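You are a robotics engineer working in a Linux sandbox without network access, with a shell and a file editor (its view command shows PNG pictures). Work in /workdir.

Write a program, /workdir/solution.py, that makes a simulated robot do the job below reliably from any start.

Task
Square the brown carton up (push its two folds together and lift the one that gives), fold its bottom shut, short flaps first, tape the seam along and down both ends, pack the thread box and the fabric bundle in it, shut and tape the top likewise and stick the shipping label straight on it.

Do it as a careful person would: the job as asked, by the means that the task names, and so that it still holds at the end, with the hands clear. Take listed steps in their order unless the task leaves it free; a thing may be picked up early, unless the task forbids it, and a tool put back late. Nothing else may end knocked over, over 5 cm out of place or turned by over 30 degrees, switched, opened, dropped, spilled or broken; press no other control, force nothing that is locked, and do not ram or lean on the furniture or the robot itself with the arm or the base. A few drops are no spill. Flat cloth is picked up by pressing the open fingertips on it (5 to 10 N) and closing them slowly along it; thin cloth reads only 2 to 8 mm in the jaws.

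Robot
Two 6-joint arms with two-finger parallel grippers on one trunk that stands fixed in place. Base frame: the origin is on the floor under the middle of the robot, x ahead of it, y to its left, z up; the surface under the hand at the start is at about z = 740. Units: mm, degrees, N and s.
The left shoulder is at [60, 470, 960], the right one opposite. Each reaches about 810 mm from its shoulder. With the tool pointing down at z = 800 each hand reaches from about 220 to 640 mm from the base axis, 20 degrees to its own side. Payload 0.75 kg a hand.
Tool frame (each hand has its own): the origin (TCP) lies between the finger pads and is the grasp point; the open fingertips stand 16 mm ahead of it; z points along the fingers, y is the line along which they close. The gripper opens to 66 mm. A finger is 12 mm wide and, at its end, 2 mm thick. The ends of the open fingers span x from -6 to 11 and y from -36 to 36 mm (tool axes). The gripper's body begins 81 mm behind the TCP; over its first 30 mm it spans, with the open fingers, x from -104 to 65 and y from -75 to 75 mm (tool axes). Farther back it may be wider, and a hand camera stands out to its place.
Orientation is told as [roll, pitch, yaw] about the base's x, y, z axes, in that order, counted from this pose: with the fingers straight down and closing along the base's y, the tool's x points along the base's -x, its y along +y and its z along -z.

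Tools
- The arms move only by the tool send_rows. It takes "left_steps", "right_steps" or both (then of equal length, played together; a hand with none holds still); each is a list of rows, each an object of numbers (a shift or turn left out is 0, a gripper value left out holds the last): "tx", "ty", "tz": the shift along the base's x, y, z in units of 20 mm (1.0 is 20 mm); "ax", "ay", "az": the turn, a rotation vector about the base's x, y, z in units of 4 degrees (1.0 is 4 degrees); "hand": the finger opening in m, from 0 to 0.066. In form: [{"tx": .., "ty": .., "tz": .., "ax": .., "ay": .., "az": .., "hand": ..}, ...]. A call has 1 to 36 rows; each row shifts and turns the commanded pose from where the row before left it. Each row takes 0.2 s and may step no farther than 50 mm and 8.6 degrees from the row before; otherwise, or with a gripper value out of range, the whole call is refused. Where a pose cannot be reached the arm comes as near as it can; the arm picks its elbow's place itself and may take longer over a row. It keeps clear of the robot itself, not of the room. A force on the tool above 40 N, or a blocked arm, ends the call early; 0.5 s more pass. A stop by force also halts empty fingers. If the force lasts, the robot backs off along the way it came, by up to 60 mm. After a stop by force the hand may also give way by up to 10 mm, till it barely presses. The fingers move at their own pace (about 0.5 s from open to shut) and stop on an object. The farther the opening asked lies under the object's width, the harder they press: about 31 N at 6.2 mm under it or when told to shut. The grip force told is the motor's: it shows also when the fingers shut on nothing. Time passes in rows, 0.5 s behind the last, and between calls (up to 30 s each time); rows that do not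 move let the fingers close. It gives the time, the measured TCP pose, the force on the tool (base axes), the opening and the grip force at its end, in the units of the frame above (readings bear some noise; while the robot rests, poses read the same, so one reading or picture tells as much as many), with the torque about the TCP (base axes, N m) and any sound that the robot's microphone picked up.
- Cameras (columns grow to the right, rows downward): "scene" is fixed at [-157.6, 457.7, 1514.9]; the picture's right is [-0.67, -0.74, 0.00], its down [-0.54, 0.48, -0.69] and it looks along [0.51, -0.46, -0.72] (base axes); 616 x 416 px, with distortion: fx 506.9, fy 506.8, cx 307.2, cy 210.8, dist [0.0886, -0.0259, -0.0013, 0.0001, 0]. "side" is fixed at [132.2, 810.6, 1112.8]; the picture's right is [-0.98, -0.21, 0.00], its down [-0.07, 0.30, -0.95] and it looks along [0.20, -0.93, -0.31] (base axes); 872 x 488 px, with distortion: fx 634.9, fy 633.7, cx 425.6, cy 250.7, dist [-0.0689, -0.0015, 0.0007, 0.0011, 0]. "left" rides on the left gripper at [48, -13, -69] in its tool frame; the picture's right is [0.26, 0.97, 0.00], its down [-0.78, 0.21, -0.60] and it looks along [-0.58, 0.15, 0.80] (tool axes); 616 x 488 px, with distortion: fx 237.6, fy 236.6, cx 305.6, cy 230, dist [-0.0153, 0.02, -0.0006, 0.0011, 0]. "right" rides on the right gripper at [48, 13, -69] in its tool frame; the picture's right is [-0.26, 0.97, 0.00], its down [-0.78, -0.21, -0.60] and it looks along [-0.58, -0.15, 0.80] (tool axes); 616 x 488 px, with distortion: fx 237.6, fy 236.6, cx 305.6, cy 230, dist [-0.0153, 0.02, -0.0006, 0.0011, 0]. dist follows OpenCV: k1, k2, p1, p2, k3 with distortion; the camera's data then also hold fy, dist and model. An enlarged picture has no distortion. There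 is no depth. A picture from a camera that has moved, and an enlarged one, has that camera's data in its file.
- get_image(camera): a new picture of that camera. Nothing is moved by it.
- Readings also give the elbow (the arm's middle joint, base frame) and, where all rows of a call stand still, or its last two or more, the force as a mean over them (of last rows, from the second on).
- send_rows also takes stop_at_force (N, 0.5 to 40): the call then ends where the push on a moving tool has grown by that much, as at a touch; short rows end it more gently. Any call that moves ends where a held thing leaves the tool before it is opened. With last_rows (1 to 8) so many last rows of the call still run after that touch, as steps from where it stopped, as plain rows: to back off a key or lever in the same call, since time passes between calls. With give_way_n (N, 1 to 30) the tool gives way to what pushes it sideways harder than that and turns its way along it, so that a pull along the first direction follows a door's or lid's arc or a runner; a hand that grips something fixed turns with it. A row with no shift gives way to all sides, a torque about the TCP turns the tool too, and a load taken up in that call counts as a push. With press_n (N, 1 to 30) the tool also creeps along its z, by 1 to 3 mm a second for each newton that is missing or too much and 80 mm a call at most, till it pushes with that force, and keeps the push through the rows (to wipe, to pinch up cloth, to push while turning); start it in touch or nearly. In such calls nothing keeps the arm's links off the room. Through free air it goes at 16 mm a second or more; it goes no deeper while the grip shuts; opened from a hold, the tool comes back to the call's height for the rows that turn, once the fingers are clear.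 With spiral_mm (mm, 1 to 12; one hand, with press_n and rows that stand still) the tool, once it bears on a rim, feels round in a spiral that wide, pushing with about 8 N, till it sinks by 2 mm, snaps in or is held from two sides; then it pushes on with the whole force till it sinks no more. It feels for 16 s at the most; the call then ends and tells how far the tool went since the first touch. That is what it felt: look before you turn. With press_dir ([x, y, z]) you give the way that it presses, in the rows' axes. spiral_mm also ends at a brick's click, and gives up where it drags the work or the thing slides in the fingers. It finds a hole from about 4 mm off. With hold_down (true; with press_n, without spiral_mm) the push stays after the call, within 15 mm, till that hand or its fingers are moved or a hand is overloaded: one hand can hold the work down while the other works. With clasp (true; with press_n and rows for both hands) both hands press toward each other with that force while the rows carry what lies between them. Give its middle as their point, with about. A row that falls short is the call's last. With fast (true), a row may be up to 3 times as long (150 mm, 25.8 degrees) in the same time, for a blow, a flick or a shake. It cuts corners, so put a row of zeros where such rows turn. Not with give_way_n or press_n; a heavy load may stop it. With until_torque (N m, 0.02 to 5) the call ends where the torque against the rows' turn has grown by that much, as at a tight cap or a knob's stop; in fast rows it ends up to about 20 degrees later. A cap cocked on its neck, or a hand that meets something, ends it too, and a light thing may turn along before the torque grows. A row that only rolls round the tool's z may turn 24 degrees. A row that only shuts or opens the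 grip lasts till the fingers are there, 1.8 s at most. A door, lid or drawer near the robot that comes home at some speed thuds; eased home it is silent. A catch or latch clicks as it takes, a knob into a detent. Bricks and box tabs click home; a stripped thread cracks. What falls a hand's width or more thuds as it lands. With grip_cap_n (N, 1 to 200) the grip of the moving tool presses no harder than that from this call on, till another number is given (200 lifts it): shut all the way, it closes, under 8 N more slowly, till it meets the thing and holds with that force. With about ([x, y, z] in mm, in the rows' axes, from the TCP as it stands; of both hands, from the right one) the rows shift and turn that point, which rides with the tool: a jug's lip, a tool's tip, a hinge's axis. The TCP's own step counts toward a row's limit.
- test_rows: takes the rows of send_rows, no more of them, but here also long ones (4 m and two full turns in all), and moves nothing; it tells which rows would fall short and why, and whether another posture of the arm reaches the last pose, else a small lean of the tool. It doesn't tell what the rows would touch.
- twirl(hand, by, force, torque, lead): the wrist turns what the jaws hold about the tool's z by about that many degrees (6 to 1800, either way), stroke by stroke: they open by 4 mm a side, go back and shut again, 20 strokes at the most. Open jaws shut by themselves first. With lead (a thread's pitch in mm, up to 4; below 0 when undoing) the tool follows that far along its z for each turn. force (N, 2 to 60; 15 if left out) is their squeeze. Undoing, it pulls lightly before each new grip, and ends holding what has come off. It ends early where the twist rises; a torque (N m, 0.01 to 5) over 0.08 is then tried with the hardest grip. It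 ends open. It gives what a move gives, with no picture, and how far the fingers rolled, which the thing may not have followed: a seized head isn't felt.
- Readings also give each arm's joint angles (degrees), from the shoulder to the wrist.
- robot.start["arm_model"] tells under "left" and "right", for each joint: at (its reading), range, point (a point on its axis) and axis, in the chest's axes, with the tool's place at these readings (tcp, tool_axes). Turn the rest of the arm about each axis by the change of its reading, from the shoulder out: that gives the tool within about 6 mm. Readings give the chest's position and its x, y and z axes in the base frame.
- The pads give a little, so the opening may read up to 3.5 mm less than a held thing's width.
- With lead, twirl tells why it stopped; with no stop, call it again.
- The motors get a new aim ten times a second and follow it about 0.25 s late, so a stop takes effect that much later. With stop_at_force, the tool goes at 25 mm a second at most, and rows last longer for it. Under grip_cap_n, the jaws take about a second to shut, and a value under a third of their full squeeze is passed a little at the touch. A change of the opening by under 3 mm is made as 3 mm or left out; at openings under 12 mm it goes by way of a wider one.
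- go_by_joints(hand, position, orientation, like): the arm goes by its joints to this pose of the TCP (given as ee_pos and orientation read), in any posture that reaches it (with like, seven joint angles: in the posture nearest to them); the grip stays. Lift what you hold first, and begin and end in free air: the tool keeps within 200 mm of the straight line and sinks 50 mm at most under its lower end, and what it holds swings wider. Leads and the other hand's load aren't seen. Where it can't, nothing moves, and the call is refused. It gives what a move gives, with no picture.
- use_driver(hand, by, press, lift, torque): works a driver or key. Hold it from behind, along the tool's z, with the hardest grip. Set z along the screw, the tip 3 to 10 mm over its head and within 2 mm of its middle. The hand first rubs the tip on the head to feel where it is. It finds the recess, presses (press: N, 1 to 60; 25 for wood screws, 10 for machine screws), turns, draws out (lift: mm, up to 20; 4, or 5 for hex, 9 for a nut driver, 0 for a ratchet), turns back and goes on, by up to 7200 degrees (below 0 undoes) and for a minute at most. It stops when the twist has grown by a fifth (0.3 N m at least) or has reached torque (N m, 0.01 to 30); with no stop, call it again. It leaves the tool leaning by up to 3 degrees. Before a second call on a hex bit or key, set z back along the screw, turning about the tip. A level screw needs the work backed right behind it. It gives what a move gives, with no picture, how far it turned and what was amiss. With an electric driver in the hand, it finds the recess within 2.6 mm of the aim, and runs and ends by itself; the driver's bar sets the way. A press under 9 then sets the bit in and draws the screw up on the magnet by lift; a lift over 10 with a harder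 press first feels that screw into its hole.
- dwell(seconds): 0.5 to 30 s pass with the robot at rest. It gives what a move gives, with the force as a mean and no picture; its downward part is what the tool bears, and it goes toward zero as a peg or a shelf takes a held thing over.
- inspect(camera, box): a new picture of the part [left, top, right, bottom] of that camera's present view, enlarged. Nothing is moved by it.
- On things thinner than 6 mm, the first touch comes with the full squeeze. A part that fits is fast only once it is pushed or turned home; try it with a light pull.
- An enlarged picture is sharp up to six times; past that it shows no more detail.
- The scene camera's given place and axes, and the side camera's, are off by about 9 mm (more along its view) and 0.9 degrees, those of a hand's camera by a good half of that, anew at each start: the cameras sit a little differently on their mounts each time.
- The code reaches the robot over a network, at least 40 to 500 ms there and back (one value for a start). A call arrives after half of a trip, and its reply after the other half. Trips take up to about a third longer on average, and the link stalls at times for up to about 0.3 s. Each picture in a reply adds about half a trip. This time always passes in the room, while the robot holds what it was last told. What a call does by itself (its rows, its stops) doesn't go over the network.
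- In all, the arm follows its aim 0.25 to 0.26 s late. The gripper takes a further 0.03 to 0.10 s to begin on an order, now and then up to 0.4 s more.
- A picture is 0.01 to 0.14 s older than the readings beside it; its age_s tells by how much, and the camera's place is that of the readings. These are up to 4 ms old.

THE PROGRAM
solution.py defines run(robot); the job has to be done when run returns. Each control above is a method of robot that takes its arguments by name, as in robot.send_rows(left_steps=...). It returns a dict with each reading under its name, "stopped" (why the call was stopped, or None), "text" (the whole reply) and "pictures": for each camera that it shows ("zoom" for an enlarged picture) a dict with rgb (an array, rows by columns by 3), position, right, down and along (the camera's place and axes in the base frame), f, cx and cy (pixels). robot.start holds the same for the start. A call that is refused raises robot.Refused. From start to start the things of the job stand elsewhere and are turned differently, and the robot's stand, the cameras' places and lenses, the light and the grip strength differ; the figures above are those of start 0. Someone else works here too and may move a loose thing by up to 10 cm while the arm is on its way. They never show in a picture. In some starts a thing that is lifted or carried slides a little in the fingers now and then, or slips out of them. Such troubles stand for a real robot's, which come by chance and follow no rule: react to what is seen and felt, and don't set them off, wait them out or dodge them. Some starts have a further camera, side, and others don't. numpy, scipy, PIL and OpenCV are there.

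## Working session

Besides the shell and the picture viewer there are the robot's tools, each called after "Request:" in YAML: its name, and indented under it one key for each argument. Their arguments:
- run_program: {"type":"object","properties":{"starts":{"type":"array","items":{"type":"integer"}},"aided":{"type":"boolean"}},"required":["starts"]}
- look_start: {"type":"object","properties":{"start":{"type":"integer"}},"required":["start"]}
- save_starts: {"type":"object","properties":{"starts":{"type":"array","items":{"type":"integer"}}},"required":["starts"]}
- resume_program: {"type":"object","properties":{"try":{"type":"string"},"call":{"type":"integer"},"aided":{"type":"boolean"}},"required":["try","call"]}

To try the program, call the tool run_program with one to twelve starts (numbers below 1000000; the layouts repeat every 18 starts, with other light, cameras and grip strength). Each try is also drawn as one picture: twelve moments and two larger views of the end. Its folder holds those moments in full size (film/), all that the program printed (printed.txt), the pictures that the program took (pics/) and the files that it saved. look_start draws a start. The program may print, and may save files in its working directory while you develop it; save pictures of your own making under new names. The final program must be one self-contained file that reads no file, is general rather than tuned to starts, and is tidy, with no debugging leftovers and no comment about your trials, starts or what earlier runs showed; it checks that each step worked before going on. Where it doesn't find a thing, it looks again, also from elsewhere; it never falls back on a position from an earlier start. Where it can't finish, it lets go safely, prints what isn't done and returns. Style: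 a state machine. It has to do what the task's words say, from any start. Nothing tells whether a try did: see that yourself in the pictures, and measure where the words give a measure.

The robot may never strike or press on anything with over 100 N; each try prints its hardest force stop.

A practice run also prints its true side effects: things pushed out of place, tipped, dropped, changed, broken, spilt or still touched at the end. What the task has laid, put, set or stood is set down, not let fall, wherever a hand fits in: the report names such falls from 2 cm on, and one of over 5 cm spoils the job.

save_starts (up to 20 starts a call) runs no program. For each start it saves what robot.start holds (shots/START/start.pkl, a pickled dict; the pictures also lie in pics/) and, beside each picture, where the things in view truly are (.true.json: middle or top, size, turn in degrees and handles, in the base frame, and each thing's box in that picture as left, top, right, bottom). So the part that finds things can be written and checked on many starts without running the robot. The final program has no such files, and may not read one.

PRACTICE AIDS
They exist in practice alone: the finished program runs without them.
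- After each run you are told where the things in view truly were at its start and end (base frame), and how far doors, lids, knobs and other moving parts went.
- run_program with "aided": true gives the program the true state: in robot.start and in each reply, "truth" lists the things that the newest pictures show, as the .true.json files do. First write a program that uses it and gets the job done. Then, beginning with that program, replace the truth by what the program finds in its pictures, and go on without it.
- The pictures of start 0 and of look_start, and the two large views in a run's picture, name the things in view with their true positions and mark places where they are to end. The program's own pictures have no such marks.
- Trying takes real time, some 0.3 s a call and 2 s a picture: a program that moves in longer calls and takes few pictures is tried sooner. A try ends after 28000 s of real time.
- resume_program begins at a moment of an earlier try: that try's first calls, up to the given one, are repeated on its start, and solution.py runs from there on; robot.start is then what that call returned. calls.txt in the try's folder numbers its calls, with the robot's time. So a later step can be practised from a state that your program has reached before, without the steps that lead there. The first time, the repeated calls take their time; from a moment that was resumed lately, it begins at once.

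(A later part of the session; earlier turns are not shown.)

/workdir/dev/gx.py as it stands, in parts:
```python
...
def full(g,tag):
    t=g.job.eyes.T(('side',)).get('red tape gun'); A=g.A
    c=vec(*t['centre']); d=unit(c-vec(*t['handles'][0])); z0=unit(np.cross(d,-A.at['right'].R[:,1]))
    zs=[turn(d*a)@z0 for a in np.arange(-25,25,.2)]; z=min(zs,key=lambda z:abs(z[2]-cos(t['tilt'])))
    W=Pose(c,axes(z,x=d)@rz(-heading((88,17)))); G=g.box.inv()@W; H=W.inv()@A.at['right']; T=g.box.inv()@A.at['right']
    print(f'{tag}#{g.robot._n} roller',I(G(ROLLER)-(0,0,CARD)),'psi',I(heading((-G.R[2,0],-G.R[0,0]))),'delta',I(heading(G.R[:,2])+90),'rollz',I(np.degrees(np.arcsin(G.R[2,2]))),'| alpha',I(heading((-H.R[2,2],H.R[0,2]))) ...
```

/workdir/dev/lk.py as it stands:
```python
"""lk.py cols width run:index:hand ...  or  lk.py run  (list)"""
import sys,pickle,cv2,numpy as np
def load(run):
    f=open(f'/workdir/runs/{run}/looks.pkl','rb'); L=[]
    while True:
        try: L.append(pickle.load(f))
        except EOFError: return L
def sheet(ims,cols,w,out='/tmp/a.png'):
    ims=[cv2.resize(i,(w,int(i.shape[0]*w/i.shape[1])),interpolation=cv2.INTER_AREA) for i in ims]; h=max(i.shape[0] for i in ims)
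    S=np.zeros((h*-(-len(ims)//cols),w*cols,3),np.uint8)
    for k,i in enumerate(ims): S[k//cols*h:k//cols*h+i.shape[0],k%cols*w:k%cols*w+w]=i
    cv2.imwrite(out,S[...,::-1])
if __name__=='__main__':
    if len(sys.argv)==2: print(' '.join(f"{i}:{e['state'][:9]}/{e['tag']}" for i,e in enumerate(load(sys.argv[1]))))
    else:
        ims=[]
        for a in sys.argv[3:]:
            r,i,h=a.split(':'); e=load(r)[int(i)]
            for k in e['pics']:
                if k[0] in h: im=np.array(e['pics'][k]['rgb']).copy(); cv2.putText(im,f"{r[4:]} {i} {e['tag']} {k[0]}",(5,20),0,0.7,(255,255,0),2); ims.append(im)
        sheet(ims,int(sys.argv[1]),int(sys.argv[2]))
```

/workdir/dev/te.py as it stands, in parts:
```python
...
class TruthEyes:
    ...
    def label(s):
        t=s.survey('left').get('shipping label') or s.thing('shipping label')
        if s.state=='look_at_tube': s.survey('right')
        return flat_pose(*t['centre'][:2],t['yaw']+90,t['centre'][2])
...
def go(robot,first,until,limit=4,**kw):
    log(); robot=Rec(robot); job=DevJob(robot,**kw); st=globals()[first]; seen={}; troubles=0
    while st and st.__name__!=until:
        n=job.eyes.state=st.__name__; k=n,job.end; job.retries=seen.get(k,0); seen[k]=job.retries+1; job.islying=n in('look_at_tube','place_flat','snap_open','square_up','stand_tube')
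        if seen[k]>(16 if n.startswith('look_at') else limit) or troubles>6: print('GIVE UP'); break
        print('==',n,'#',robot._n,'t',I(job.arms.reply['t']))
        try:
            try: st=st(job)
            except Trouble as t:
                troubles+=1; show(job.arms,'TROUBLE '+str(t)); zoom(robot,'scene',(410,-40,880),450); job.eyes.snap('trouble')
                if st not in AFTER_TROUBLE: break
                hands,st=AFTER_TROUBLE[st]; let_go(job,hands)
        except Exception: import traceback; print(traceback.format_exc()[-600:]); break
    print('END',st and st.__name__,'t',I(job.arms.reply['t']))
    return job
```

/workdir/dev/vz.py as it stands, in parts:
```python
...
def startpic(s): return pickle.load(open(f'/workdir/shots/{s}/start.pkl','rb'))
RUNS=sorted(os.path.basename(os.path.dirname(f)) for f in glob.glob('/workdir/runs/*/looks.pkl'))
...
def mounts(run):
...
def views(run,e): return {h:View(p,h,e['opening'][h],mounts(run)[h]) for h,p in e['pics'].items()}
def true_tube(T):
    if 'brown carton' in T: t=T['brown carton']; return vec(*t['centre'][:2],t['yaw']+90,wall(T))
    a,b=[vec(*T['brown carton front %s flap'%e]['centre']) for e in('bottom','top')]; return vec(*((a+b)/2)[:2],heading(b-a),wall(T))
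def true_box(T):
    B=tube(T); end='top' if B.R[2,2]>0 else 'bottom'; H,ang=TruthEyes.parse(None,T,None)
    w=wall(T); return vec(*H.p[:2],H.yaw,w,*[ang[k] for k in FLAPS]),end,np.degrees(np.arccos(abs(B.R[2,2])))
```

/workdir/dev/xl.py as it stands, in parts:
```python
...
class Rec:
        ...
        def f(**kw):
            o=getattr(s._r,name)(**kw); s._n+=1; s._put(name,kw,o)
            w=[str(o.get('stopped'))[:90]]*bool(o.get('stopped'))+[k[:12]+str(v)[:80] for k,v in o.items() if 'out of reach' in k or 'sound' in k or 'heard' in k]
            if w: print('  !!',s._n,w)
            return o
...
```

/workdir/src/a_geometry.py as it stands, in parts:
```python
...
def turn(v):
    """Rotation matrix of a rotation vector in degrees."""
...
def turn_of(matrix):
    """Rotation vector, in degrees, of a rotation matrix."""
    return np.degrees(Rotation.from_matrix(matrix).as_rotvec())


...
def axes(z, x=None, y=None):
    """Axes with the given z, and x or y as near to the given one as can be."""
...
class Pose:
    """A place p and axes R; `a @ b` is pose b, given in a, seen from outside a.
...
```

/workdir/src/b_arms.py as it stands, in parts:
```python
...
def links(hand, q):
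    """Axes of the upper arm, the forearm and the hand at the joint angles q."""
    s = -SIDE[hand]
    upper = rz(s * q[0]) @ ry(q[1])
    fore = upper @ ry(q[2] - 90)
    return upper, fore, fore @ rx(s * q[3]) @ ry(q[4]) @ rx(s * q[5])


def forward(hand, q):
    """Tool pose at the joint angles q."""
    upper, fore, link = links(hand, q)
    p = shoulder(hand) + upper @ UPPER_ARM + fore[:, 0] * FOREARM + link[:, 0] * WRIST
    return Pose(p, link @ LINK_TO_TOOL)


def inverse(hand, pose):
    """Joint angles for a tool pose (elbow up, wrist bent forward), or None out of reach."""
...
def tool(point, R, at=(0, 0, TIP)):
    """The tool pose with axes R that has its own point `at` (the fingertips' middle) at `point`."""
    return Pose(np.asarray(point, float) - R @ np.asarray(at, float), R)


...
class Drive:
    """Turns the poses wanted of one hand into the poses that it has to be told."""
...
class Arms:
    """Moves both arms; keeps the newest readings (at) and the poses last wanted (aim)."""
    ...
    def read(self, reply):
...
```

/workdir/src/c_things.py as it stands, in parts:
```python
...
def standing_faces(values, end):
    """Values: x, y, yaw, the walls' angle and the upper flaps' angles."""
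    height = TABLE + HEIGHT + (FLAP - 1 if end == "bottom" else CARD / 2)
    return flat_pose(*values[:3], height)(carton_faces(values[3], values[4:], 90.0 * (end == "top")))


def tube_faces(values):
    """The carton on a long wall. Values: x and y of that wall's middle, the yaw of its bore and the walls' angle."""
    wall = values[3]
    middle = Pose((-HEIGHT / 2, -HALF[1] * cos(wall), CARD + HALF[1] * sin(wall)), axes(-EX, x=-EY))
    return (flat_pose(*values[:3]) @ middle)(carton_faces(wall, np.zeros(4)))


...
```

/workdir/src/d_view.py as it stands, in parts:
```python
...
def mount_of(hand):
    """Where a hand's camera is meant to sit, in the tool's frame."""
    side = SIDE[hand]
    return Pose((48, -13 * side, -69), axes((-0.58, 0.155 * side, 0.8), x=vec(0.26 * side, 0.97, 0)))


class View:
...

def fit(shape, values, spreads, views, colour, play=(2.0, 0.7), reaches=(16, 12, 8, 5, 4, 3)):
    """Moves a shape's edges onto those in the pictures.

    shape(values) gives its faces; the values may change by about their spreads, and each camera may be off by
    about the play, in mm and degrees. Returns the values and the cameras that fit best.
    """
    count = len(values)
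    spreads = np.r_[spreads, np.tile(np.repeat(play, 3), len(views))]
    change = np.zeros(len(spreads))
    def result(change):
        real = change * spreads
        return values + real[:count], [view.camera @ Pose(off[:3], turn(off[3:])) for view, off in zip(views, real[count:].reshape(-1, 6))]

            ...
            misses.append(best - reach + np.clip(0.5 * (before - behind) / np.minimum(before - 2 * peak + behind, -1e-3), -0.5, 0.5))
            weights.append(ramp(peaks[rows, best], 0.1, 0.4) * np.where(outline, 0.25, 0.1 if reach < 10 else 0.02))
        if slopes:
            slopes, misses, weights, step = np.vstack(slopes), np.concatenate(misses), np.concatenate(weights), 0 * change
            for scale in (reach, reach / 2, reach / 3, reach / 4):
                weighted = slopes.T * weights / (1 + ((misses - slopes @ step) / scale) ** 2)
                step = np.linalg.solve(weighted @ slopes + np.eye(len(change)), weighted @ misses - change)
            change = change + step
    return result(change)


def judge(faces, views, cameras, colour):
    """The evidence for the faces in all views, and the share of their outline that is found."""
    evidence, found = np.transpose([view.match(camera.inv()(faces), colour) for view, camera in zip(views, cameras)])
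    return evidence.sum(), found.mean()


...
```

View /tmp/a.png

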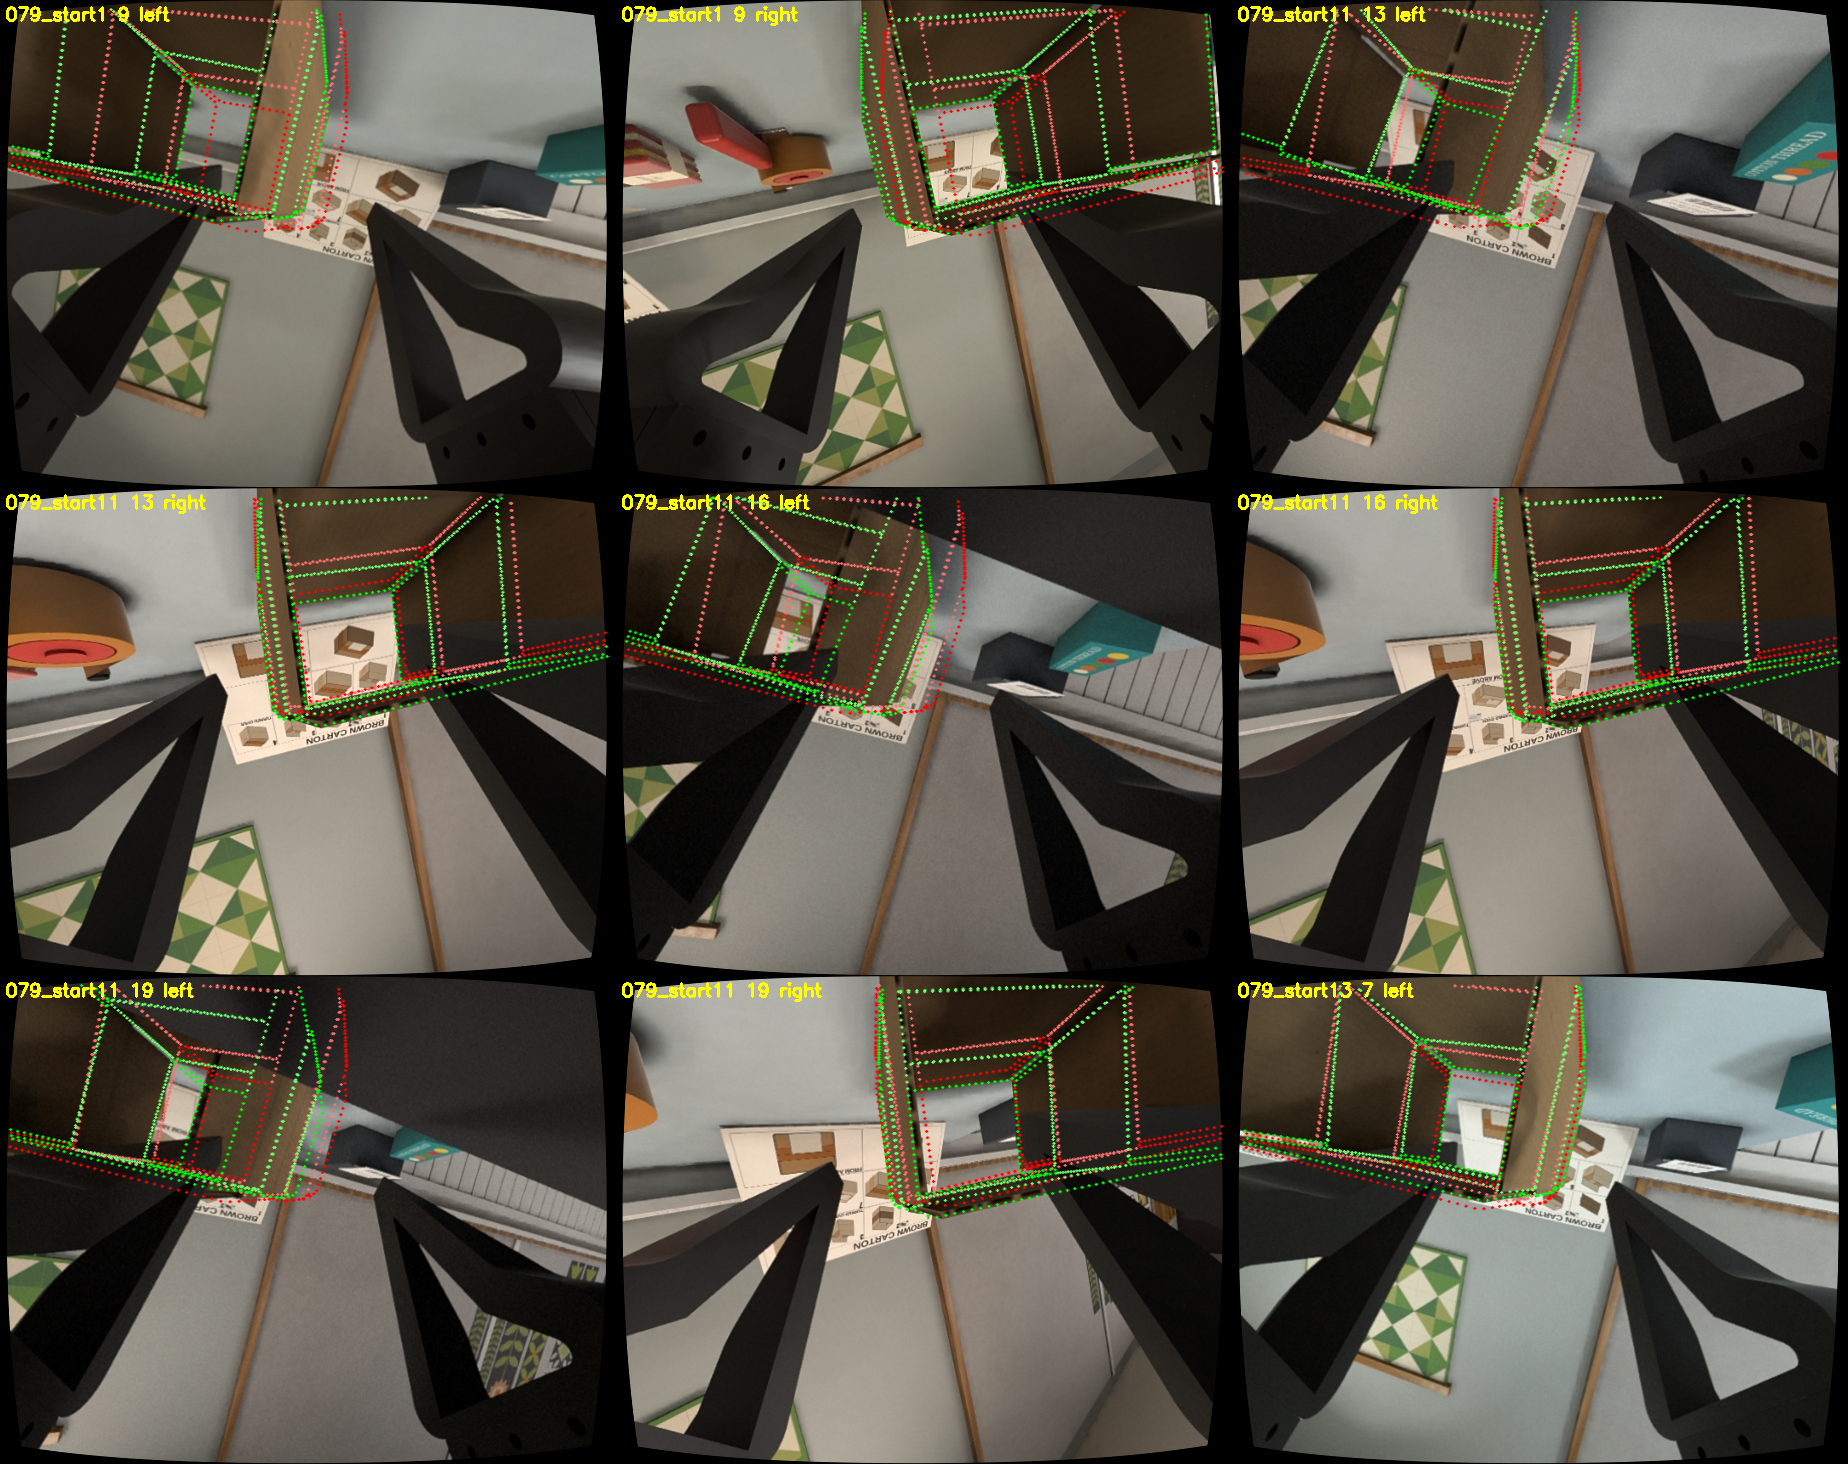

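```bash
cd /workdir; cat > /tmp/f6.py <<'E'
exec(open('/workdir/dev/vz.py').read())
src=open('/workdir/src/d_view.py').read()
src=src[src.index('def fit('):src.index('def judge')].replace('def fit(','def fit2(').replace("    return result(change)\n","    return result(change)+((weighted@slopes)/np.outer(spreads,spreads),)\n")
exec(src)
D=[]
for r in RUNS:
    for i,e in enumerate(load(r)):
        T=e['truth']; ly=e['state'] in('stand_tube','snap_open','square_up','look_at_tube','place_flat')
        try:
            if ly: f=tube_faces(true_tube(T))
            else:
                v,end,tilt=true_box(T); f=standing_faces(v,end)
                if tilt>2: continue
        except Exception as x: continue
        for h,v in views(r,e).items():
            try:
                _,c,H=fit2(lambda x:f,np.zeros(0),np.zeros(0),[v],'brown',(8,2.5),(30,22,16,12,8,5,4,3))
                v.camera=c[0]; _,c,H=fit2(lambda x:f,np.zeros(0),np.zeros(0),[v],'brown',(30,8),(8,5,4,3,3))
            except Exception as x: continue
            j=judge(f,[v],c,'brown')
            D.append(dict(run=r,i=i,h=h,tag=e['tag'],state=e['state'],read=(v.tool.p,v.tool.R),at=e['at'][h],cam=(c[0].p,c[0].R),H=H,j=j,mount=mounts(r)[h].p))
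pickle.dump(D,open('/tmp/D.pkl','wb'))
from collections import Counter
print(Counter((d['tag'],d['j'][1]>0.75) for d in D))
print(np.max([Pose(*d['read']).gap(Pose(*d['at'])) for d in D],0))
E
python3 /tmp/f6.py
```

```text
Counter({('tube', np.True_): 233, ('carton', np.True_): 65, ('trouble', np.False_): 40, ('survey', np.True_): 39, ('pressed', np.True_): 30, ('before', np.True_): 17, ('trouble', np.True_): 16, ('pressed', np.False_): 16, ('before', np.False_): 13, ('carried', np.True_): 10, ('survey', np.False_): 7, ('gun_hold', np.True_): 4, ('pregrasp', np.False_): 3, ('pregrasp', np.True_): 3, ('gun_hold', np.False_): 3, ('carton', np.False_): 3, ('carried', np.False_): 2, ('tube', np.False_): 1})
[2.  0.7]
```

```bash
cd /workdir; cat > /tmp/f7.py <<'E'
exec(open('/workdir/dev/vz.py').read())
from scipy.optimize import least_squares
from collections import defaultdict
np.set_printoptions(precision=1)
D=[d for d in pickle.load(open('/tmp/D.pkl','rb')) if d['j'][1]>0.75 and d['tag'] in('tube','carton','survey','before','pregrasp')]
G=defaultdict(list)
for d in D:
    d['q']=inverse(d['h'],Pose(*d['read']))
    C=np.linalg.inv(d['H']*0.25+np.diag([1e-3]*3+[1e-2]*3))+np.diag([1,1,1,.04,.04,.04]); d['W']=np.linalg.cholesky(np.linalg.inv(C)).T
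    G[int(d['run'].split('start')[1]),d['h']].append(d)
def pred(d,x):
    h=d['h']; t=forward(h,d['q']+x[:6]); m=mount_of(h)
    R=turn(x[6:9]); tip=vec(0,0,TIP)
    return t@Pose(tip+R@(d['mount']-tip),R@m.R)
def res(d,x):
    e=Pose(*d['cam']).inv()@pred(d,x); return np.r_[e.p,turn_of(e.R)]
S=vec(1,1,1,2,2,2,.4,.4,.4); X={}; RR=defaultdict(list)
for k,L in sorted(G.items()):
    r=least_squares(lambda x:np.r_[np.concatenate([d['W']@res(d,x) for d in L]),x/S],np.zeros(9),loss='soft_l1'); X[k]=r.x
    print(k,len(L),len({d['tag'] for d in L}),r.x,'chi %.1f -> %.1f'%tuple(np.sqrt(np.mean([(d['W']@res(d,x))**2 for d in L])) for x in(0*r.x,r.x)))
    for d in L:
        M=Pose(d['mount'],mount_of(d['h']).R).inv(); a,b=Pose(*d['cam'])@M,pred(d,r.x)@M
        RR[d['tag'],d['h']].append(np.r_[a((0,0,TIP))-b((0,0,TIP)),turn_of(a.R@b.R.T)])
for h in HANDS: print(h,np.mean([x for k,x in X.items() if k[1]==h],0),np.std([x for k,x in X.items() if k[1]==h],0))
for k in sorted(RR): print(k,len(RR[k]),np.mean(RR[k],0),np.std(RR[k],0))
E
python3 /tmp/f7.py
```

```text
(1, 'left') 13 4 [-1.  -1.   0.5  1.7  1.8  0.9 -0.2  0.1 -0. ] chi 4.5 -> 0.6
(1, 'right') 17 4 [ 0.7 -0.4  0.1 -2.7 -0.1  1.6 -0.  -0.1  0.1] chi 4.0 -> 0.8
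(3, 'left') 9 3 [-1.6 -1.   0.8  4.   0.4 -1.1 -0.5 -0.2  0. ] chi 4.5 -> 1.0
(3, 'right') 11 3 [-0.4 -0.7  0.5 -0.3 -0.  -5.2 -0.7 -0.1 -0.1] chi 4.4 -> 0.8
(5, 'left') 16 4 [ 1.4 -0.1 -0.2 -3.7  0.7  3.4 -0.5  0.  -0.1] chi 4.8 -> 0.9
(5, 'right') 16 3 [-0.4 -0.2 -0.2 -0.2  2.8 -1.6  0.   0.1 -0.1] chi 4.9 -> 0.6
(6, 'left') 13 4 [-1.  -1.9  1.2  4.2 -0.2  2.5 -0.4  0.1 -0.1] chi 6.6 -> 0.9
(6, 'right') 10 3 [-1.7 -0.1 -0.5  2.1  3.3  0.3 -0.5  0.   0. ] chi 5.3 -> 0.7
(7, 'left') 11 4 [-0.6 -2.   1.5  1.3  0.1  3.1 -0.4  0.5 -0.1] chi 4.4 -> 0.9
(7, 'right') 13 4 [-0.9 -0.9  0.2  1.3  1.3  0.9 -0.6  0.7  0. ] chi 3.6 -> 0.7
(9, 'left') 17 4 [ 0.9 -0.2 -0.3 -2.2  0.4 -0.7 -0.5 -0.5  0. ] chi 3.6 -> 0.6
(9, 'right') 17 3 [ 3.1 -0.4 -0.2 -5.4 -0.7  4.4  0.4  0.2  0.1] chi 5.9 -> 0.6
(11, 'left') 18 2 [-2.  -2.2  1.5  3.7  1.3  2.9  0.3  0.3 -0.1] chi 7.4 -> 0.5
(11, 'right') 19 2 [ 0.9 -1.5  0.9  0.7 -1.4 -0.5  1.   0.2 -0. ] chi 3.4 -> 1.1
(13, 'left') 9 4 [ 0.3 -0.8  0.5 -1.5  1.2 -1.6 -0.   0.1  0.1] chi 3.9 -> 0.6
(13, 'right') 9 3 [-0.  -0.9  0.5  0.1  0.6 -4.8  0.1  0.8 -0.1] chi 4.1 -> 0.7
(16, 'left') 17 3 [-1.1 -1.6  0.6  3.3  1.6  1.9  0.7  0.1 -0.1] chi 6.1 -> 0.7
(16, 'right') 21 4 [ 1.8 -2.5  1.7 -2.  -1.2  1.5  0.3  0.4  0. ] chi 2.9 -> 0.7
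(20, 'left') 4 2 [ 0.3 -1.8  0.8  1.6 -0.5  3.   0.1 -0.1 -0.1] chi 5.2 -> 0.7
(20, 'right') 4 2 [ 2.  -1.5  0.4 -2.7 -0.1 -2.2 -0.  -0.1 -0.1] chi 5.1 -> 0.4
(29, 'left') 8 2 [-0.3 -1.7  0.7  2.7  2.7  6.1 -0.1 -0.1 -0.1] chi 8.0 -> 0.6
(29, 'right') 8 1 [ 1.6 -1.8  0.4 -0.1 -0.1 -0.1  0.2 -0.2 -0. ] chi 3.9 -> 0.4
(32, 'left') 22 5 [ 0.4 -1.9  1.4  1.2 -1.8  1.5  0.1 -0.1 -0. ] chi 4.5 -> 1.0
(32, 'right') 23 4 [-0.5 -2.6  1.8  3.4 -1.7  3.1  0.5  0.9  0.1] chi 6.6 -> 0.8
(43, 'left') 4 2 [-0.7 -0.9  0.4  1.4  0.9  3.1  0.2 -0.  -0.1] chi 4.6 -> 0.4
(43, 'right') 3 1 [-0.6 -0.8  0.2  0.8  1.8  2.1 -0.1 -0.   0.1] chi 4.1 -> 0.2
(68, 'left') 5 2 [ 0.6 -1.9  0.6  0.9 -0.8  1.8  0.1 -0.2 -0.1] chi 4.7 -> 0.7
(68, 'right') 5 2 [ 0.  -2.2  0.7  2.9 -0.1  4.1 -0.1 -0.1  0.1] chi 7.5 -> 0.7
(81, 'left') 4 2 [ 1.3 -0.8  0.2 -2.8  0.4 -0.1 -0.1 -0.1  0. ] chi 3.8 -> 0.4
(81, 'right') 3 1 [ 0.9 -0.7 -0.2 -3.7 -0.5  1.2  0.4 -0.1  0. ] chi 6.1 -> 0.7
(100, 'left') 4 2 [-1.2 -1.   0.4  3.1  2.3  2.4  0.1 -0.1 -0.1] chi 6.5 -> 0.5
(100, 'right') 4 2 [ 0.  -1.9  0.2  0.9  1.3  1.8 -0.3 -0.1  0.1] chi 3.4 -> 0.5
left [-0.3 -1.3  0.7  1.2  0.7  1.8 -0.1 -0.  -0. ] [1.  0.6 0.5 2.4 1.1 1.9 0.3 0.2 0. ]
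right [ 0.4 -1.2  0.4 -0.3  0.3  0.4  0.   0.2  0. ] [1.2 0.8 0.6 2.3 1.4 2.7 0.4 0.3 0.1]
('before', 'left') 6 [-5.2  0.2 -6.2 -0.2 -0.8 -0. ] [1.  1.9 1.1 0.2 0.5 0.4]
('before', 'right') 11 [-2.2  0.3 -4.6 -0.3 -1.   0.1] [2.  1.6 1.2 0.6 0.5 0.4]
('carton', 'left') 29 [-0.2 -0.5  1.5  0.2  0.  -0. ] [2.9 2.3 1.7 0.4 0.5 0.4]
('carton', 'right') 36 [ 1.8  1.5  2.1 -0.4  0.4  0. ] [2.5 1.7 2.  0.3 0.5 0.3]
('pregrasp', 'left') 3 [ 1.9 -1.3 -4.6  0.1  1.2  0.3] [0.9 0.3 1.8 0.9 1.  0.3]
('survey', 'left') 20 [ 4.9  4.1 -0.9 -0.4 -0.1  0. ] [7.4 3.2 7.  0.7 0.8 0.9]
('survey', 'right') 19 [ 5.7 -2.1 -1.9  0.2  0.2  0.3] [5.2 4.6 8.3 0.9 0.7 0.4]
('tube', 'left') 116 [-0.3  1.   0.2 -0.1 -0.  -0.1] [2.2 1.5 2.  0.2 0.4 0.3]
('tube', 'right') 117 [-0.6 -1.1  0.2  0.1 -0.   0.1] [2.8 2.1 3.3 0.4 0.6 0.3]
```

```bash
cd /workdir; cat > /tmp/f8.py <<'E'
exec(open('/tmp/f7.py').read().split('S=vec')[0])
import itertools
for d in D:
    h,q=d['h'],d['q']; upper,fore,link=links(h,np.r_[0,q[1:]]); s=-SIDE[h]
    load=(upper@UPPER_ARM)[0]/300+0.55*fore[0,0]+0.15*link[0,0]
    hinge5=(fore@rx(s*q[3]))[:,1]; m=np.cross(link[:,0],-EZ)
    d['g']=vec(0,load,fore[0,0]+0.27*link[0,0],m@(s*fore[:,0]),m@hinge5,0)
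    T=load_=None
    d['r0']=res(d,np.zeros(9)); J=np.array([(res(d,e*.01)-d['r0'])/.01 for e in np.eye(9)]).T; d['J']=J
    cam=Pose(*d['cam']); to=cam.inv()(vec(420,-20,780))
    Jg=np.zeros((6,11)); Jg[:,:4]=(J[:,:6]*d['g'])[:,1:5]; Jg[:3,4]=-to/100
    Jg[:3,5:8]=mount_of(h).R.T*(1,SIDE[h],1); Jg[:,8:]=J[:,6:]*(SIDE[h],1,SIDE[h]); d['Jg']=Jg
keys=sorted(G); S=vec(1.2,1,1,2.5,2,2.5,.4,.4,.4); names='c2 c3 c4 c5 scale mx my mz rx ry rz'.split()
def solve(use,show=False):
    n=len(keys)*9; A=[];b=[]
    for k,key in enumerate(keys):
        for d in G[key]:
            row=np.zeros((6,n+11)); row[:,9*k:9*k+9]=d['J']; row[:,n:]=d['Jg']*use; A.append(d['W']@row); b.append(-d['W']@d['r0'])
    A=np.vstack(A); b=np.concatenate(b); P=np.diag(1/np.r_[np.tile(S,len(keys)),np.full(11,10)]**2); w=np.ones(len(b))
    for _ in range(4): x=np.linalg.solve((A.T*w)@A+P,(A.T*w)@b); e=A@x-b; w=1/np.sqrt(1+e**2)
    print('cost %.0f prior %.0f'%(np.sum(2*(np.sqrt(1+e**2)-1)),x@P@x),{names[i]:round(x[n+i],2) for i in range(11) if use[i]})
    if show:
        X=x[:n].reshape(-1,9); print(np.round(X.mean(0),2).tolist(),np.round(X.std(0),2).tolist()); RR=defaultdict(list)
        for h in HANDS: print(np.round(np.corrcoef(np.array([v for v,k in zip(X,keys) if k[1]==h])[:,:6].T),1))
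        for k,key in enumerate(keys):
            for d in G[key]:
                e=d['r0']+d['J']@X[k]+(d['Jg']*use)@x[n:]; cam=Pose(*d['cam']); tip=Pose(d['mount'],mount_of(d['h']).R).inv()((0,0,TIP))
                RR[d['tag'],d['h']].append(np.r_[cam.R@(e[:3]+np.cross(np.radians(e[3:]),tip)),cam.R@e[3:]])
        for k in sorted(RR): print(k,len(RR[k]),np.mean(RR[k],0),np.std(RR[k],0))
U=lambda *i:np.array([k in i for k in range(11)],float)
for u in(U(),U(4),U(0,1,2,3),U(5,6,7),U(8,9,10),U(4,5,6,7),U(4,8,9,10),U(0,1,2,3,4)): solve(u)
solve(np.ones(11),True)
E
python3 /tmp/f8.py | sed 's/np.float64//g'
```

```text
cost 809 prior 219 {}
cost 622 prior 153 {'scale': (1.4)}
cost 713 prior 209 {'c2': (0.23), 'c3': (-0.5), 'c4': (1.82), 'c5': (1.37)}
cost 640 prior 156 {'mx': (3.4), 'my': (-0.52), 'mz': (-5.91)}
cost 808 prior 212 {'rx': (-0.11), 'ry': (0.16), 'rz': (-1.12)}
cost 581 prior 154 {'scale': (0.99), 'mx': (2.18), 'my': (-0.67), 'mz': (-2.32)}
cost 615 prior 146 {'scale': (1.46), 'rx': (-0.05), 'ry': (-0.39), 'rz': (-0.87)}
cost 586 prior 163 {'c2': (0.27), 'c3': (-0.27), 'c4': (0.16), 'c5': (0.61), 'scale': (1.26)}
cost 557 prior 147 {'c2': (0.21), 'c3': (-0.44), 'c4': (0.5), 'c5': (0.55), 'scale': (1.03), 'mx': (1.4), 'my': (-0.68), 'mz': (-1.98), 'rx': (0.06), 'ry': (-0.65), 'rz': (-0.87)}
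[-0.14, -0.04, 0.17, 0.49, 0.49, 0.0, 0.02, -0.0, -0.02] [1.08, 0.65, 0.45, 2.46, 1.25, 2.37, 0.28, 0.2, 0.06]
[[ 1.   0.4 -0.5 -0.9 -0.6 -0.2]
 [ 0.4  1.  -0.9 -0.7  0.2 -0.4]
 [-0.5 -0.9  1.   0.7 -0.2  0.4]
 [-0.9 -0.7  0.7  1.   0.3  0.4]
 [-0.6  0.2 -0.2  0.3  1.   0.1]
 [-0.2 -0.4  0.4  0.4  0.1  1. ]]
[[ 1.  -0.1  0.1 -0.8 -0.7  0.1]
 [-0.1  1.  -0.9 -0.4  0.5 -0.3]
 [ 0.1 -0.9  1.   0.3 -0.6  0.2]
 [-0.8 -0.4  0.3  1.   0.4  0. ]
 [-0.7  0.5 -0.6  0.4  1.  -0.3]
 [ 0.1 -0.3  0.2  0.  -0.3  1. ]]
('before', 'left') 6 [ 2.2 -1.5  1.1  0.3  0.1 -0. ] [1.7 1.9 1.  0.2 0.3 0.4]
('before', 'right') 11 [ 0.1 -0.2  0.5  0.1  0.3 -0.1] [1.6 1.8 0.9 0.5 0.5 0.4]
('carton', 'left') 29 [-0.2  0.6  0.4 -0.2 -0.   0. ] [3.  2.  1.5 0.4 0.5 0.4]
('carton', 'right') 36 [-1.7 -0.9 -0.8  0.3 -0.4  0.1] [2.7 2.  1.8 0.3 0.5 0.3]
('pregrasp', 'left') 3 [-1.2  0.3  1.6  0.6 -0.6 -0. ] [0.7 0.4 1.6 0.9 1.1 0.2]
('survey', 'left') 20 [-3.5 -1.2  3.7  0.3 -0.1 -0. ] [7.1 3.5 6.8 0.7 0.8 0.9]
('survey', 'right') 19 [-3.8 -1.3  4.3 -0.1 -0.2 -0.2] [5.1 4.2 8.3 0.9 0.6 0.4]
('tube', 'left') 116 [-0.2 -0.6 -0.   0.1 -0.   0.1] [2.1 1.4 1.5 0.2 0.4 0.3]
('tube', 'right') 117 [ 0.5  0.4  0.4 -0.1  0.1 -0. ] [2.7 2.  2.9 0.4 0.6 0.3]
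```

```bash
cd /workdir
cat > /tmp/f9.py <<'E'
exec(open('/tmp/f8.py').read().split('U=lambda')[0].replace("    if show:","    global XX; XX=x[:n].reshape(-1,9)\n    if show:"))
S=vec(2,2,2,3,3,3,.4,.4,.4); solve(np.array([0,0,0,0,1,1,1,1,0,0,0.]))
good=[i for i,k in enumerate(keys) if len(G[k])>8]
print(XX[good].mean(0),XX[good].std(0))
for z in(760,850,950):
  for x in(300,400,500):
    out=[]
    for y in(-100,0,100,200,300,470):
        E=[]
        for i in good:
            h=keys[i][1]; q=inverse(h,Pose((x,y*SIDE[h],z),DOWN))
            if q is not None: E.append(forward(h,q+XX[i,:6]).p-forward(h,q).p)
        out.append(np.sqrt(np.mean(np.square(E),0)) if E else '')
    print(z,x,*out)
E
python3 /tmp/f9.py
```

```text
cost 570 prior 101 {'scale': np.float64(0.98), 'mx': np.float64(2.17), 'my': np.float64(-0.81), 'mz': np.float64(-2.34)}
[-0.4  0.2 -0.2  0.5  0.4  0.4 -0.  -0.2 -0. ] [1.2 0.8 0.7 2.6 1.3 2.5 0.3 0.3 0. ]
760 300  [3.6 6.  4.3] [2.5 5.6 3.6] [1.7 5.2 2.9] [1.9 4.6 2.4] [3.8 2.6 2. ]
760 400  [3.1 6.9 4.7] [2.1 6.3 4.1] [1.6 5.8 3.5] [2.1 5.2 3.1] [3.8 3.7 2.8]
760 500   [1.9 7.3 4.6] [1.7 6.6 4.2] [2.2 6.  3.8] [3.8 4.8 3.6]
850 300  [3.5 5.7 4. ] [2.6 5.2 3.2] [2.5 4.6 2.3] [3.1 3.8 1.6] [3.9 2.9 1.1]
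850 400  [3.1 6.7 4.6] [2.3 6.  3.8] [2.2 5.3 3.1] [2.8 4.5 2.5] [3.9 3.3 2.1]
850 500   [1.9 7.  4.5] [1.9 6.3 3.9] [2.6 5.5 3.5] [3.9 4.4 3.1]
950 300  [3.6 5.6 3.9] [3.2 4.9 2.8] [3.6 4.2 1.9] [4.3 3.7 1.2] [4.  4.5 1. ]
950 400   [2.7 5.8 3.5] [3.  5.  2.7] [3.6 4.3 2.1] [4.  3.8 1.7]
950 500   [1.9 7.2 4.6] [2.3 6.1 3.7] [3.  5.3 3.2] [3.9 4.3 2.8]
```

```bash
cd /workdir; cat > /tmp/g1.py <<'E'
exec(open('/workdir/dev/vz.py').read())
np.set_printoptions(precision=2)
R=[]
for s in range(18):
    S=startpic(s); A=Arms(type('R',(),{'start':S})); row=[]
    for h in HANDS:
        p=S['pictures'][h]; c=Pose(p['position'],axes(p['along'],x=vec(*p['right']))); m=A.at[h].inv()@c; f=forward(h,A.joints[h])
        row+=[*(m.p-mount_of(h).p),*turn_of(m.R@mount_of(h).R.T),*f.gap(A.at[h]),p['f']]
    R.append(row+list(S['chest position']))
print(np.mean(R,0)); print(np.std(R,0))
o=load('079_start7')[3]; print(o['pics']['left'].keys())
E
python3 /tmp/g1.py; sed -n 1,60p dev/xl.py; cat dev/obst.py dev/hand.py
```

```text
[ -0.27   0.31   0.44   0.04   0.24   0.15   0.52   0.1  237.6   -0.21  -0.41   0.47  -0.05   0.23  -0.14   0.55   0.08 237.6   -0.05   0.02 960.01]
[0.7  0.58 0.2  0.06 0.04 0.05 0.17 0.03 0.   0.36 0.35 0.15 0.05 0.04 0.06 0.21 0.04 0.   0.08 0.12 0.11]
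dict_keys(['position', 'right', 'down', 'along', 'f', 'cx', 'cy', 'fy', 'dist', 'model', 'age_s', 'rgb'])
"""exploration helpers (dev only)"""
import numpy as np, cv2, json
from scipy.spatial.transform import Rotation as Rot
np.set_printoptions(precision=1,suppress=True,linewidth=160)
R0=np.diag([-1.,1,-1])
def rpy2R(o): return Rot.from_euler('xyz',o,degrees=True).as_matrix()@R0
def R2rpy(R): return Rot.from_matrix(R@R0).as_euler('xyz',degrees=True)
def rv(v): return Rot.from_rotvec(np.radians(np.array(v,float))).as_matrix()
def unit(v): v=np.array(v,float); return v/np.linalg.norm(v)
def frame(z,y=None,x=None):
    z=unit(z)
    if y is not None:
        y=np.array(y,float); y=unit(y-z*(y@z)); x=np.cross(y,z)
    else:
        x=np.array(x,float); x=unit(x-z*(x@z)); y=np.cross(z,x)
    return np.c_[x,y,z]
class X:
    def __init__(s,robot,cmd=None):
        s.r=robot; s.last=robot.start
        s.cmd={h:[np.array(s.last[h+'_ee_pos'],float),rpy2R(s.last[h+'_orientation'])] for h in('left','right')}
        if cmd: s.cmd=cmd
    def pose(s,h): return np.array(s.last[h+'_ee_pos'],float),rpy2R(s.last[h+'_orientation'])
    def show(s,tag=''):
        o=s.last
        for h in('left','right'):
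            print(tag,h[0],'t',o.get('t'),'p',o[h+'_ee_pos'],'cmd',s.cmd[h][0],'o',o[h+'_orientation'],R2rpy(s.cmd[h][1]),'F',o[h+'_ft_force'],'g',o[h+'_grip_width'],o[h+'_grasp_force'],o['stopped'] or '')
    def rows(s,h,p,R,n,hand=None):
        p0,Ra=s.cmd[h]
        p=p0 if p is None else np.array(p,float); R=Ra if R is None else R
        d=(p-p0)/n/20; w=np.degrees(Rot.from_matrix(R@Ra.T).as_rotvec())/n/4
        row=dict(tx=d[0],ty=d[1],tz=d[2],ax=w[0],ay=w[1],az=w[2])
        row={k:float(v) for k,v in row.items()}
        if hand is not None: row['hand']=hand/1000
        s.cmd[h]=[p,R]
        return [dict(row) for _ in range(n)]
    def need(s,h,p,R,step,turn):
        p0,Ra=s.cmd[h]
        a=0 if p is None else np.linalg.norm(np.array(p)-p0)/step
        b=0 if R is None else np.degrees(Rot.from_matrix(R@Ra.T).magnitude())/turn
        return max(1,int(np.ceil(max(a,b))))
    def move(s,left=None,right=None,step=30,turn=6,n=None,quiet=False,**kw):
        t={h:(tuple(v)+(None,None))[:3] for h,v in(('left',left),('right',right)) if v is not None}
        n=n or max(s.need(h,v[0],v[1],step,turn) for h,v in t.items())
        rows={h:s.rows(h,v[0],v[1],n,v[2]) for h,v in t.items()}
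        for i in range(0,n,36):
            s.last=s.r.send_rows(**{h+'_steps':v[i:i+36] for h,v in rows.items()},**kw)
            if s.last['stopped']: break
        if not quiet: s.show()
        return s.last
    def truth(s,cam='scene',names=None):
        o=s.r.get_image(camera=cam)
        for t in o.get('truth',[]):
            if names is None or any(n in t['name'] for n in names):
                print('   T',t['name'].replace('brown carton','C'),{k:v for k,v in t.items() if k in('centre','top','yaw','tilt','now','pivot')})
        return o
def project(pic,P):
    d=np.atleast_2d(np.array(P,float))-pic['position']
    u=d@pic['right']/(d@pic['along']); v=d@pic['down']/(d@pic['along'])
    if 'dist' in pic:
        k1,k2,p1,p2,k3=pic['dist']; r2=u*u+v*v; g=1+k1*r2+k2*r2*r2+k3*r2**3
exec(open('/workdir/dev/ex.py').read()); exec(open('/workdir/dev/hand.py').read())
TB=[(261,295,-78),(454,324,162),(337,265,-45),(416,289,-97),(401,275,-87),(403,295,-28),(564,232,-7),(398,299,-66),(351,240,161),(341,289,-83),(379,229,172),(363,278,-160),(359,307,-58),(456,277,-112),(523,310,-128),(324,261,-130),(334,281,-111),(356,289,165)]
FD=[(511,275,-90),(507,278,-56),(639,274,-100),(611,275,-90),(687,254,-72)]
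GN=[(374,-366,10),(473,-332,-14),(452,-366,9),(453,-343,15),(474,-366,10),(470,-341,11)]
def obstacles(tb=True):
    o={'table':(Pose(),(200,-900,600),(900,900,740)),'platform':(Pose(),(-300,-700,600),(170,700,833)),'leaflet':(Pose((607,-65,740),ry(30)),(0,-210,0),(5,210,300))}
    if tb: o.update({f'T{i}':(flat_pose(*t),(-63,-26,0),(63,26,44)) for i,t in enumerate(TB)})
    o.update({f'F{i}':(flat_pose(*t),(-60,-90,0),(60,59,76)) for i,t in enumerate(FD)})
    for i,t in enumerate(GN): o.update({f'G{i}{k[0]}':v for k,v in gunparts(flat_pose(*t,769)).items()})
    return o
def worstclear(h,poses,things,w=66,below=20,fingers=False):
    out={}
    for p in poses:
        for k,v in clear(h,p,things,w,fingers,below).items(): out[k]=min(v,out.get(k,99))
    return out
"""rough hand model + offline clearance checks (dev)"""
def hand_boxes(h,w=66):
    s=-SIDE[h]
    P=[block((-28,-75,-106),(25,75,-84)), block((-25,-28,-200),(25,28,-105)), block((-104,-22,-128),(-62,22,-81)), block((-65,-8,-135),(-20,8,-110)),
       block((44,s*13-9,-84),(65,s*13+9,-64)), block((20,-6,-110),(56,6,-80))]
    for k in(1,-1):
        P.append(np.array([(x,k*(w/2+y),z) for x,y,z in[(-4,0,16),(4,0,16),(-4,2,16),(4,2,16),(-14,0,-45),(18,0,-45),(-14,28,-45),(18,28,-45)]]))
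        P.append(block((-14,min(k*w/2,k*(w/2+28)),-86),(18,max(k*w/2,k*(w/2+28)),-45)))
    return P
def hand_points(h,w=66,fingers=True):
    out=[]
    for P in hand_boxes(h,w)[:None if fingers else 6]:
        for i in range(8):
            for j in range(i+1,8):
                n=max(2,int(np.linalg.norm(P[i]-P[j])/12)); out.append(np.linspace(P[i],P[j],n))
    return np.vstack(out)
def box_dist(pts,F,lo,hi):
    q=F.inv()(pts); d=np.maximum(np.array(lo)-q,q-np.array(hi)); return (np.linalg.norm(np.maximum(d,0),axis=1)+np.minimum(d.max(1),0)).min()
def panels(H,a=0,b=0,near=0,far=0):
    """H: long hinge level frame"""
    return {'Awall':(H,(-108,-78.5,-101),(108,-75,0)),'Bwall':(H,(-108,75,-101),(108,78.5,0)),'nwall':(H,(-108.5,-75,-101),(-105,75,-3)),'fwall':(H,(105,-75,-101),(108.5,75,-3)),
     'A':(H@Pose((0,-75,0),rx(-a)),(-102,-3.5,0),(102,0,76)),'B':(H@Pose((0,75,0),rx(b)),(-102,0,0),(102,3.5,76)),
     'n':(H@Pose((-105,0,-4),ry(near)),(-3.5,-72,0),(0,72,77)),'f':(H@Pose((105,0,-4),ry(-far)),(0,-72,0),(3.5,72,77))}
def clear(h,pose,things,w=66,fingers=False,below=12):
    pts=pose(hand_points(h,w,fingers)); return {n:int(d) for n,t in things.items() if (d:=box_dist(pts,*t))<below}
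def hands_apart(L,R,wl=66,wr=66):
    from scipy.spatial import cKDTree
    return int(cKDTree(L(hand_points('left',wl))).query(R(hand_points('right',wr)))[0].min())
def qrange(h,poses):
    q=[inverse(h,p) for p in poses]
    if any(a is None for a in q): return 'OUT '+''.join('x' if a is None else '.' for a in q)
    q=np.degrees(np.unwrap(np.radians(np.array(q)),axis=0))
    return f'sh<{q[:,1].max():.0f} el>{q[:,2].min():.0f} q4 {q[:,3].min():.0f}..{q[:,3].max():.0f} q5 {q[:,4].min():.0f}..{q[:,4].max():.0f} q6 {q[:,5].min():.0f}..{q[:,5].max():.0f}'
def gunparts(G): return {'handle':(G,(-153,-27,-16),(-23,-7,16)),'roll':(G,(-17,-44,-24),(89,63,24)),'plate':(G,(-30,-62,-29),(153,30,25))}
def arm_points(h,pose):
    q=inverse(h,pose); u,f,l=links(h,q); e=shoulder(h)+u@UPPER_ARM; w=e+f[:,0]*FOREARM
    return np.vstack([np.linspace(e,w,12),np.linspace(w,pose((0,0,-110)),5)])
```

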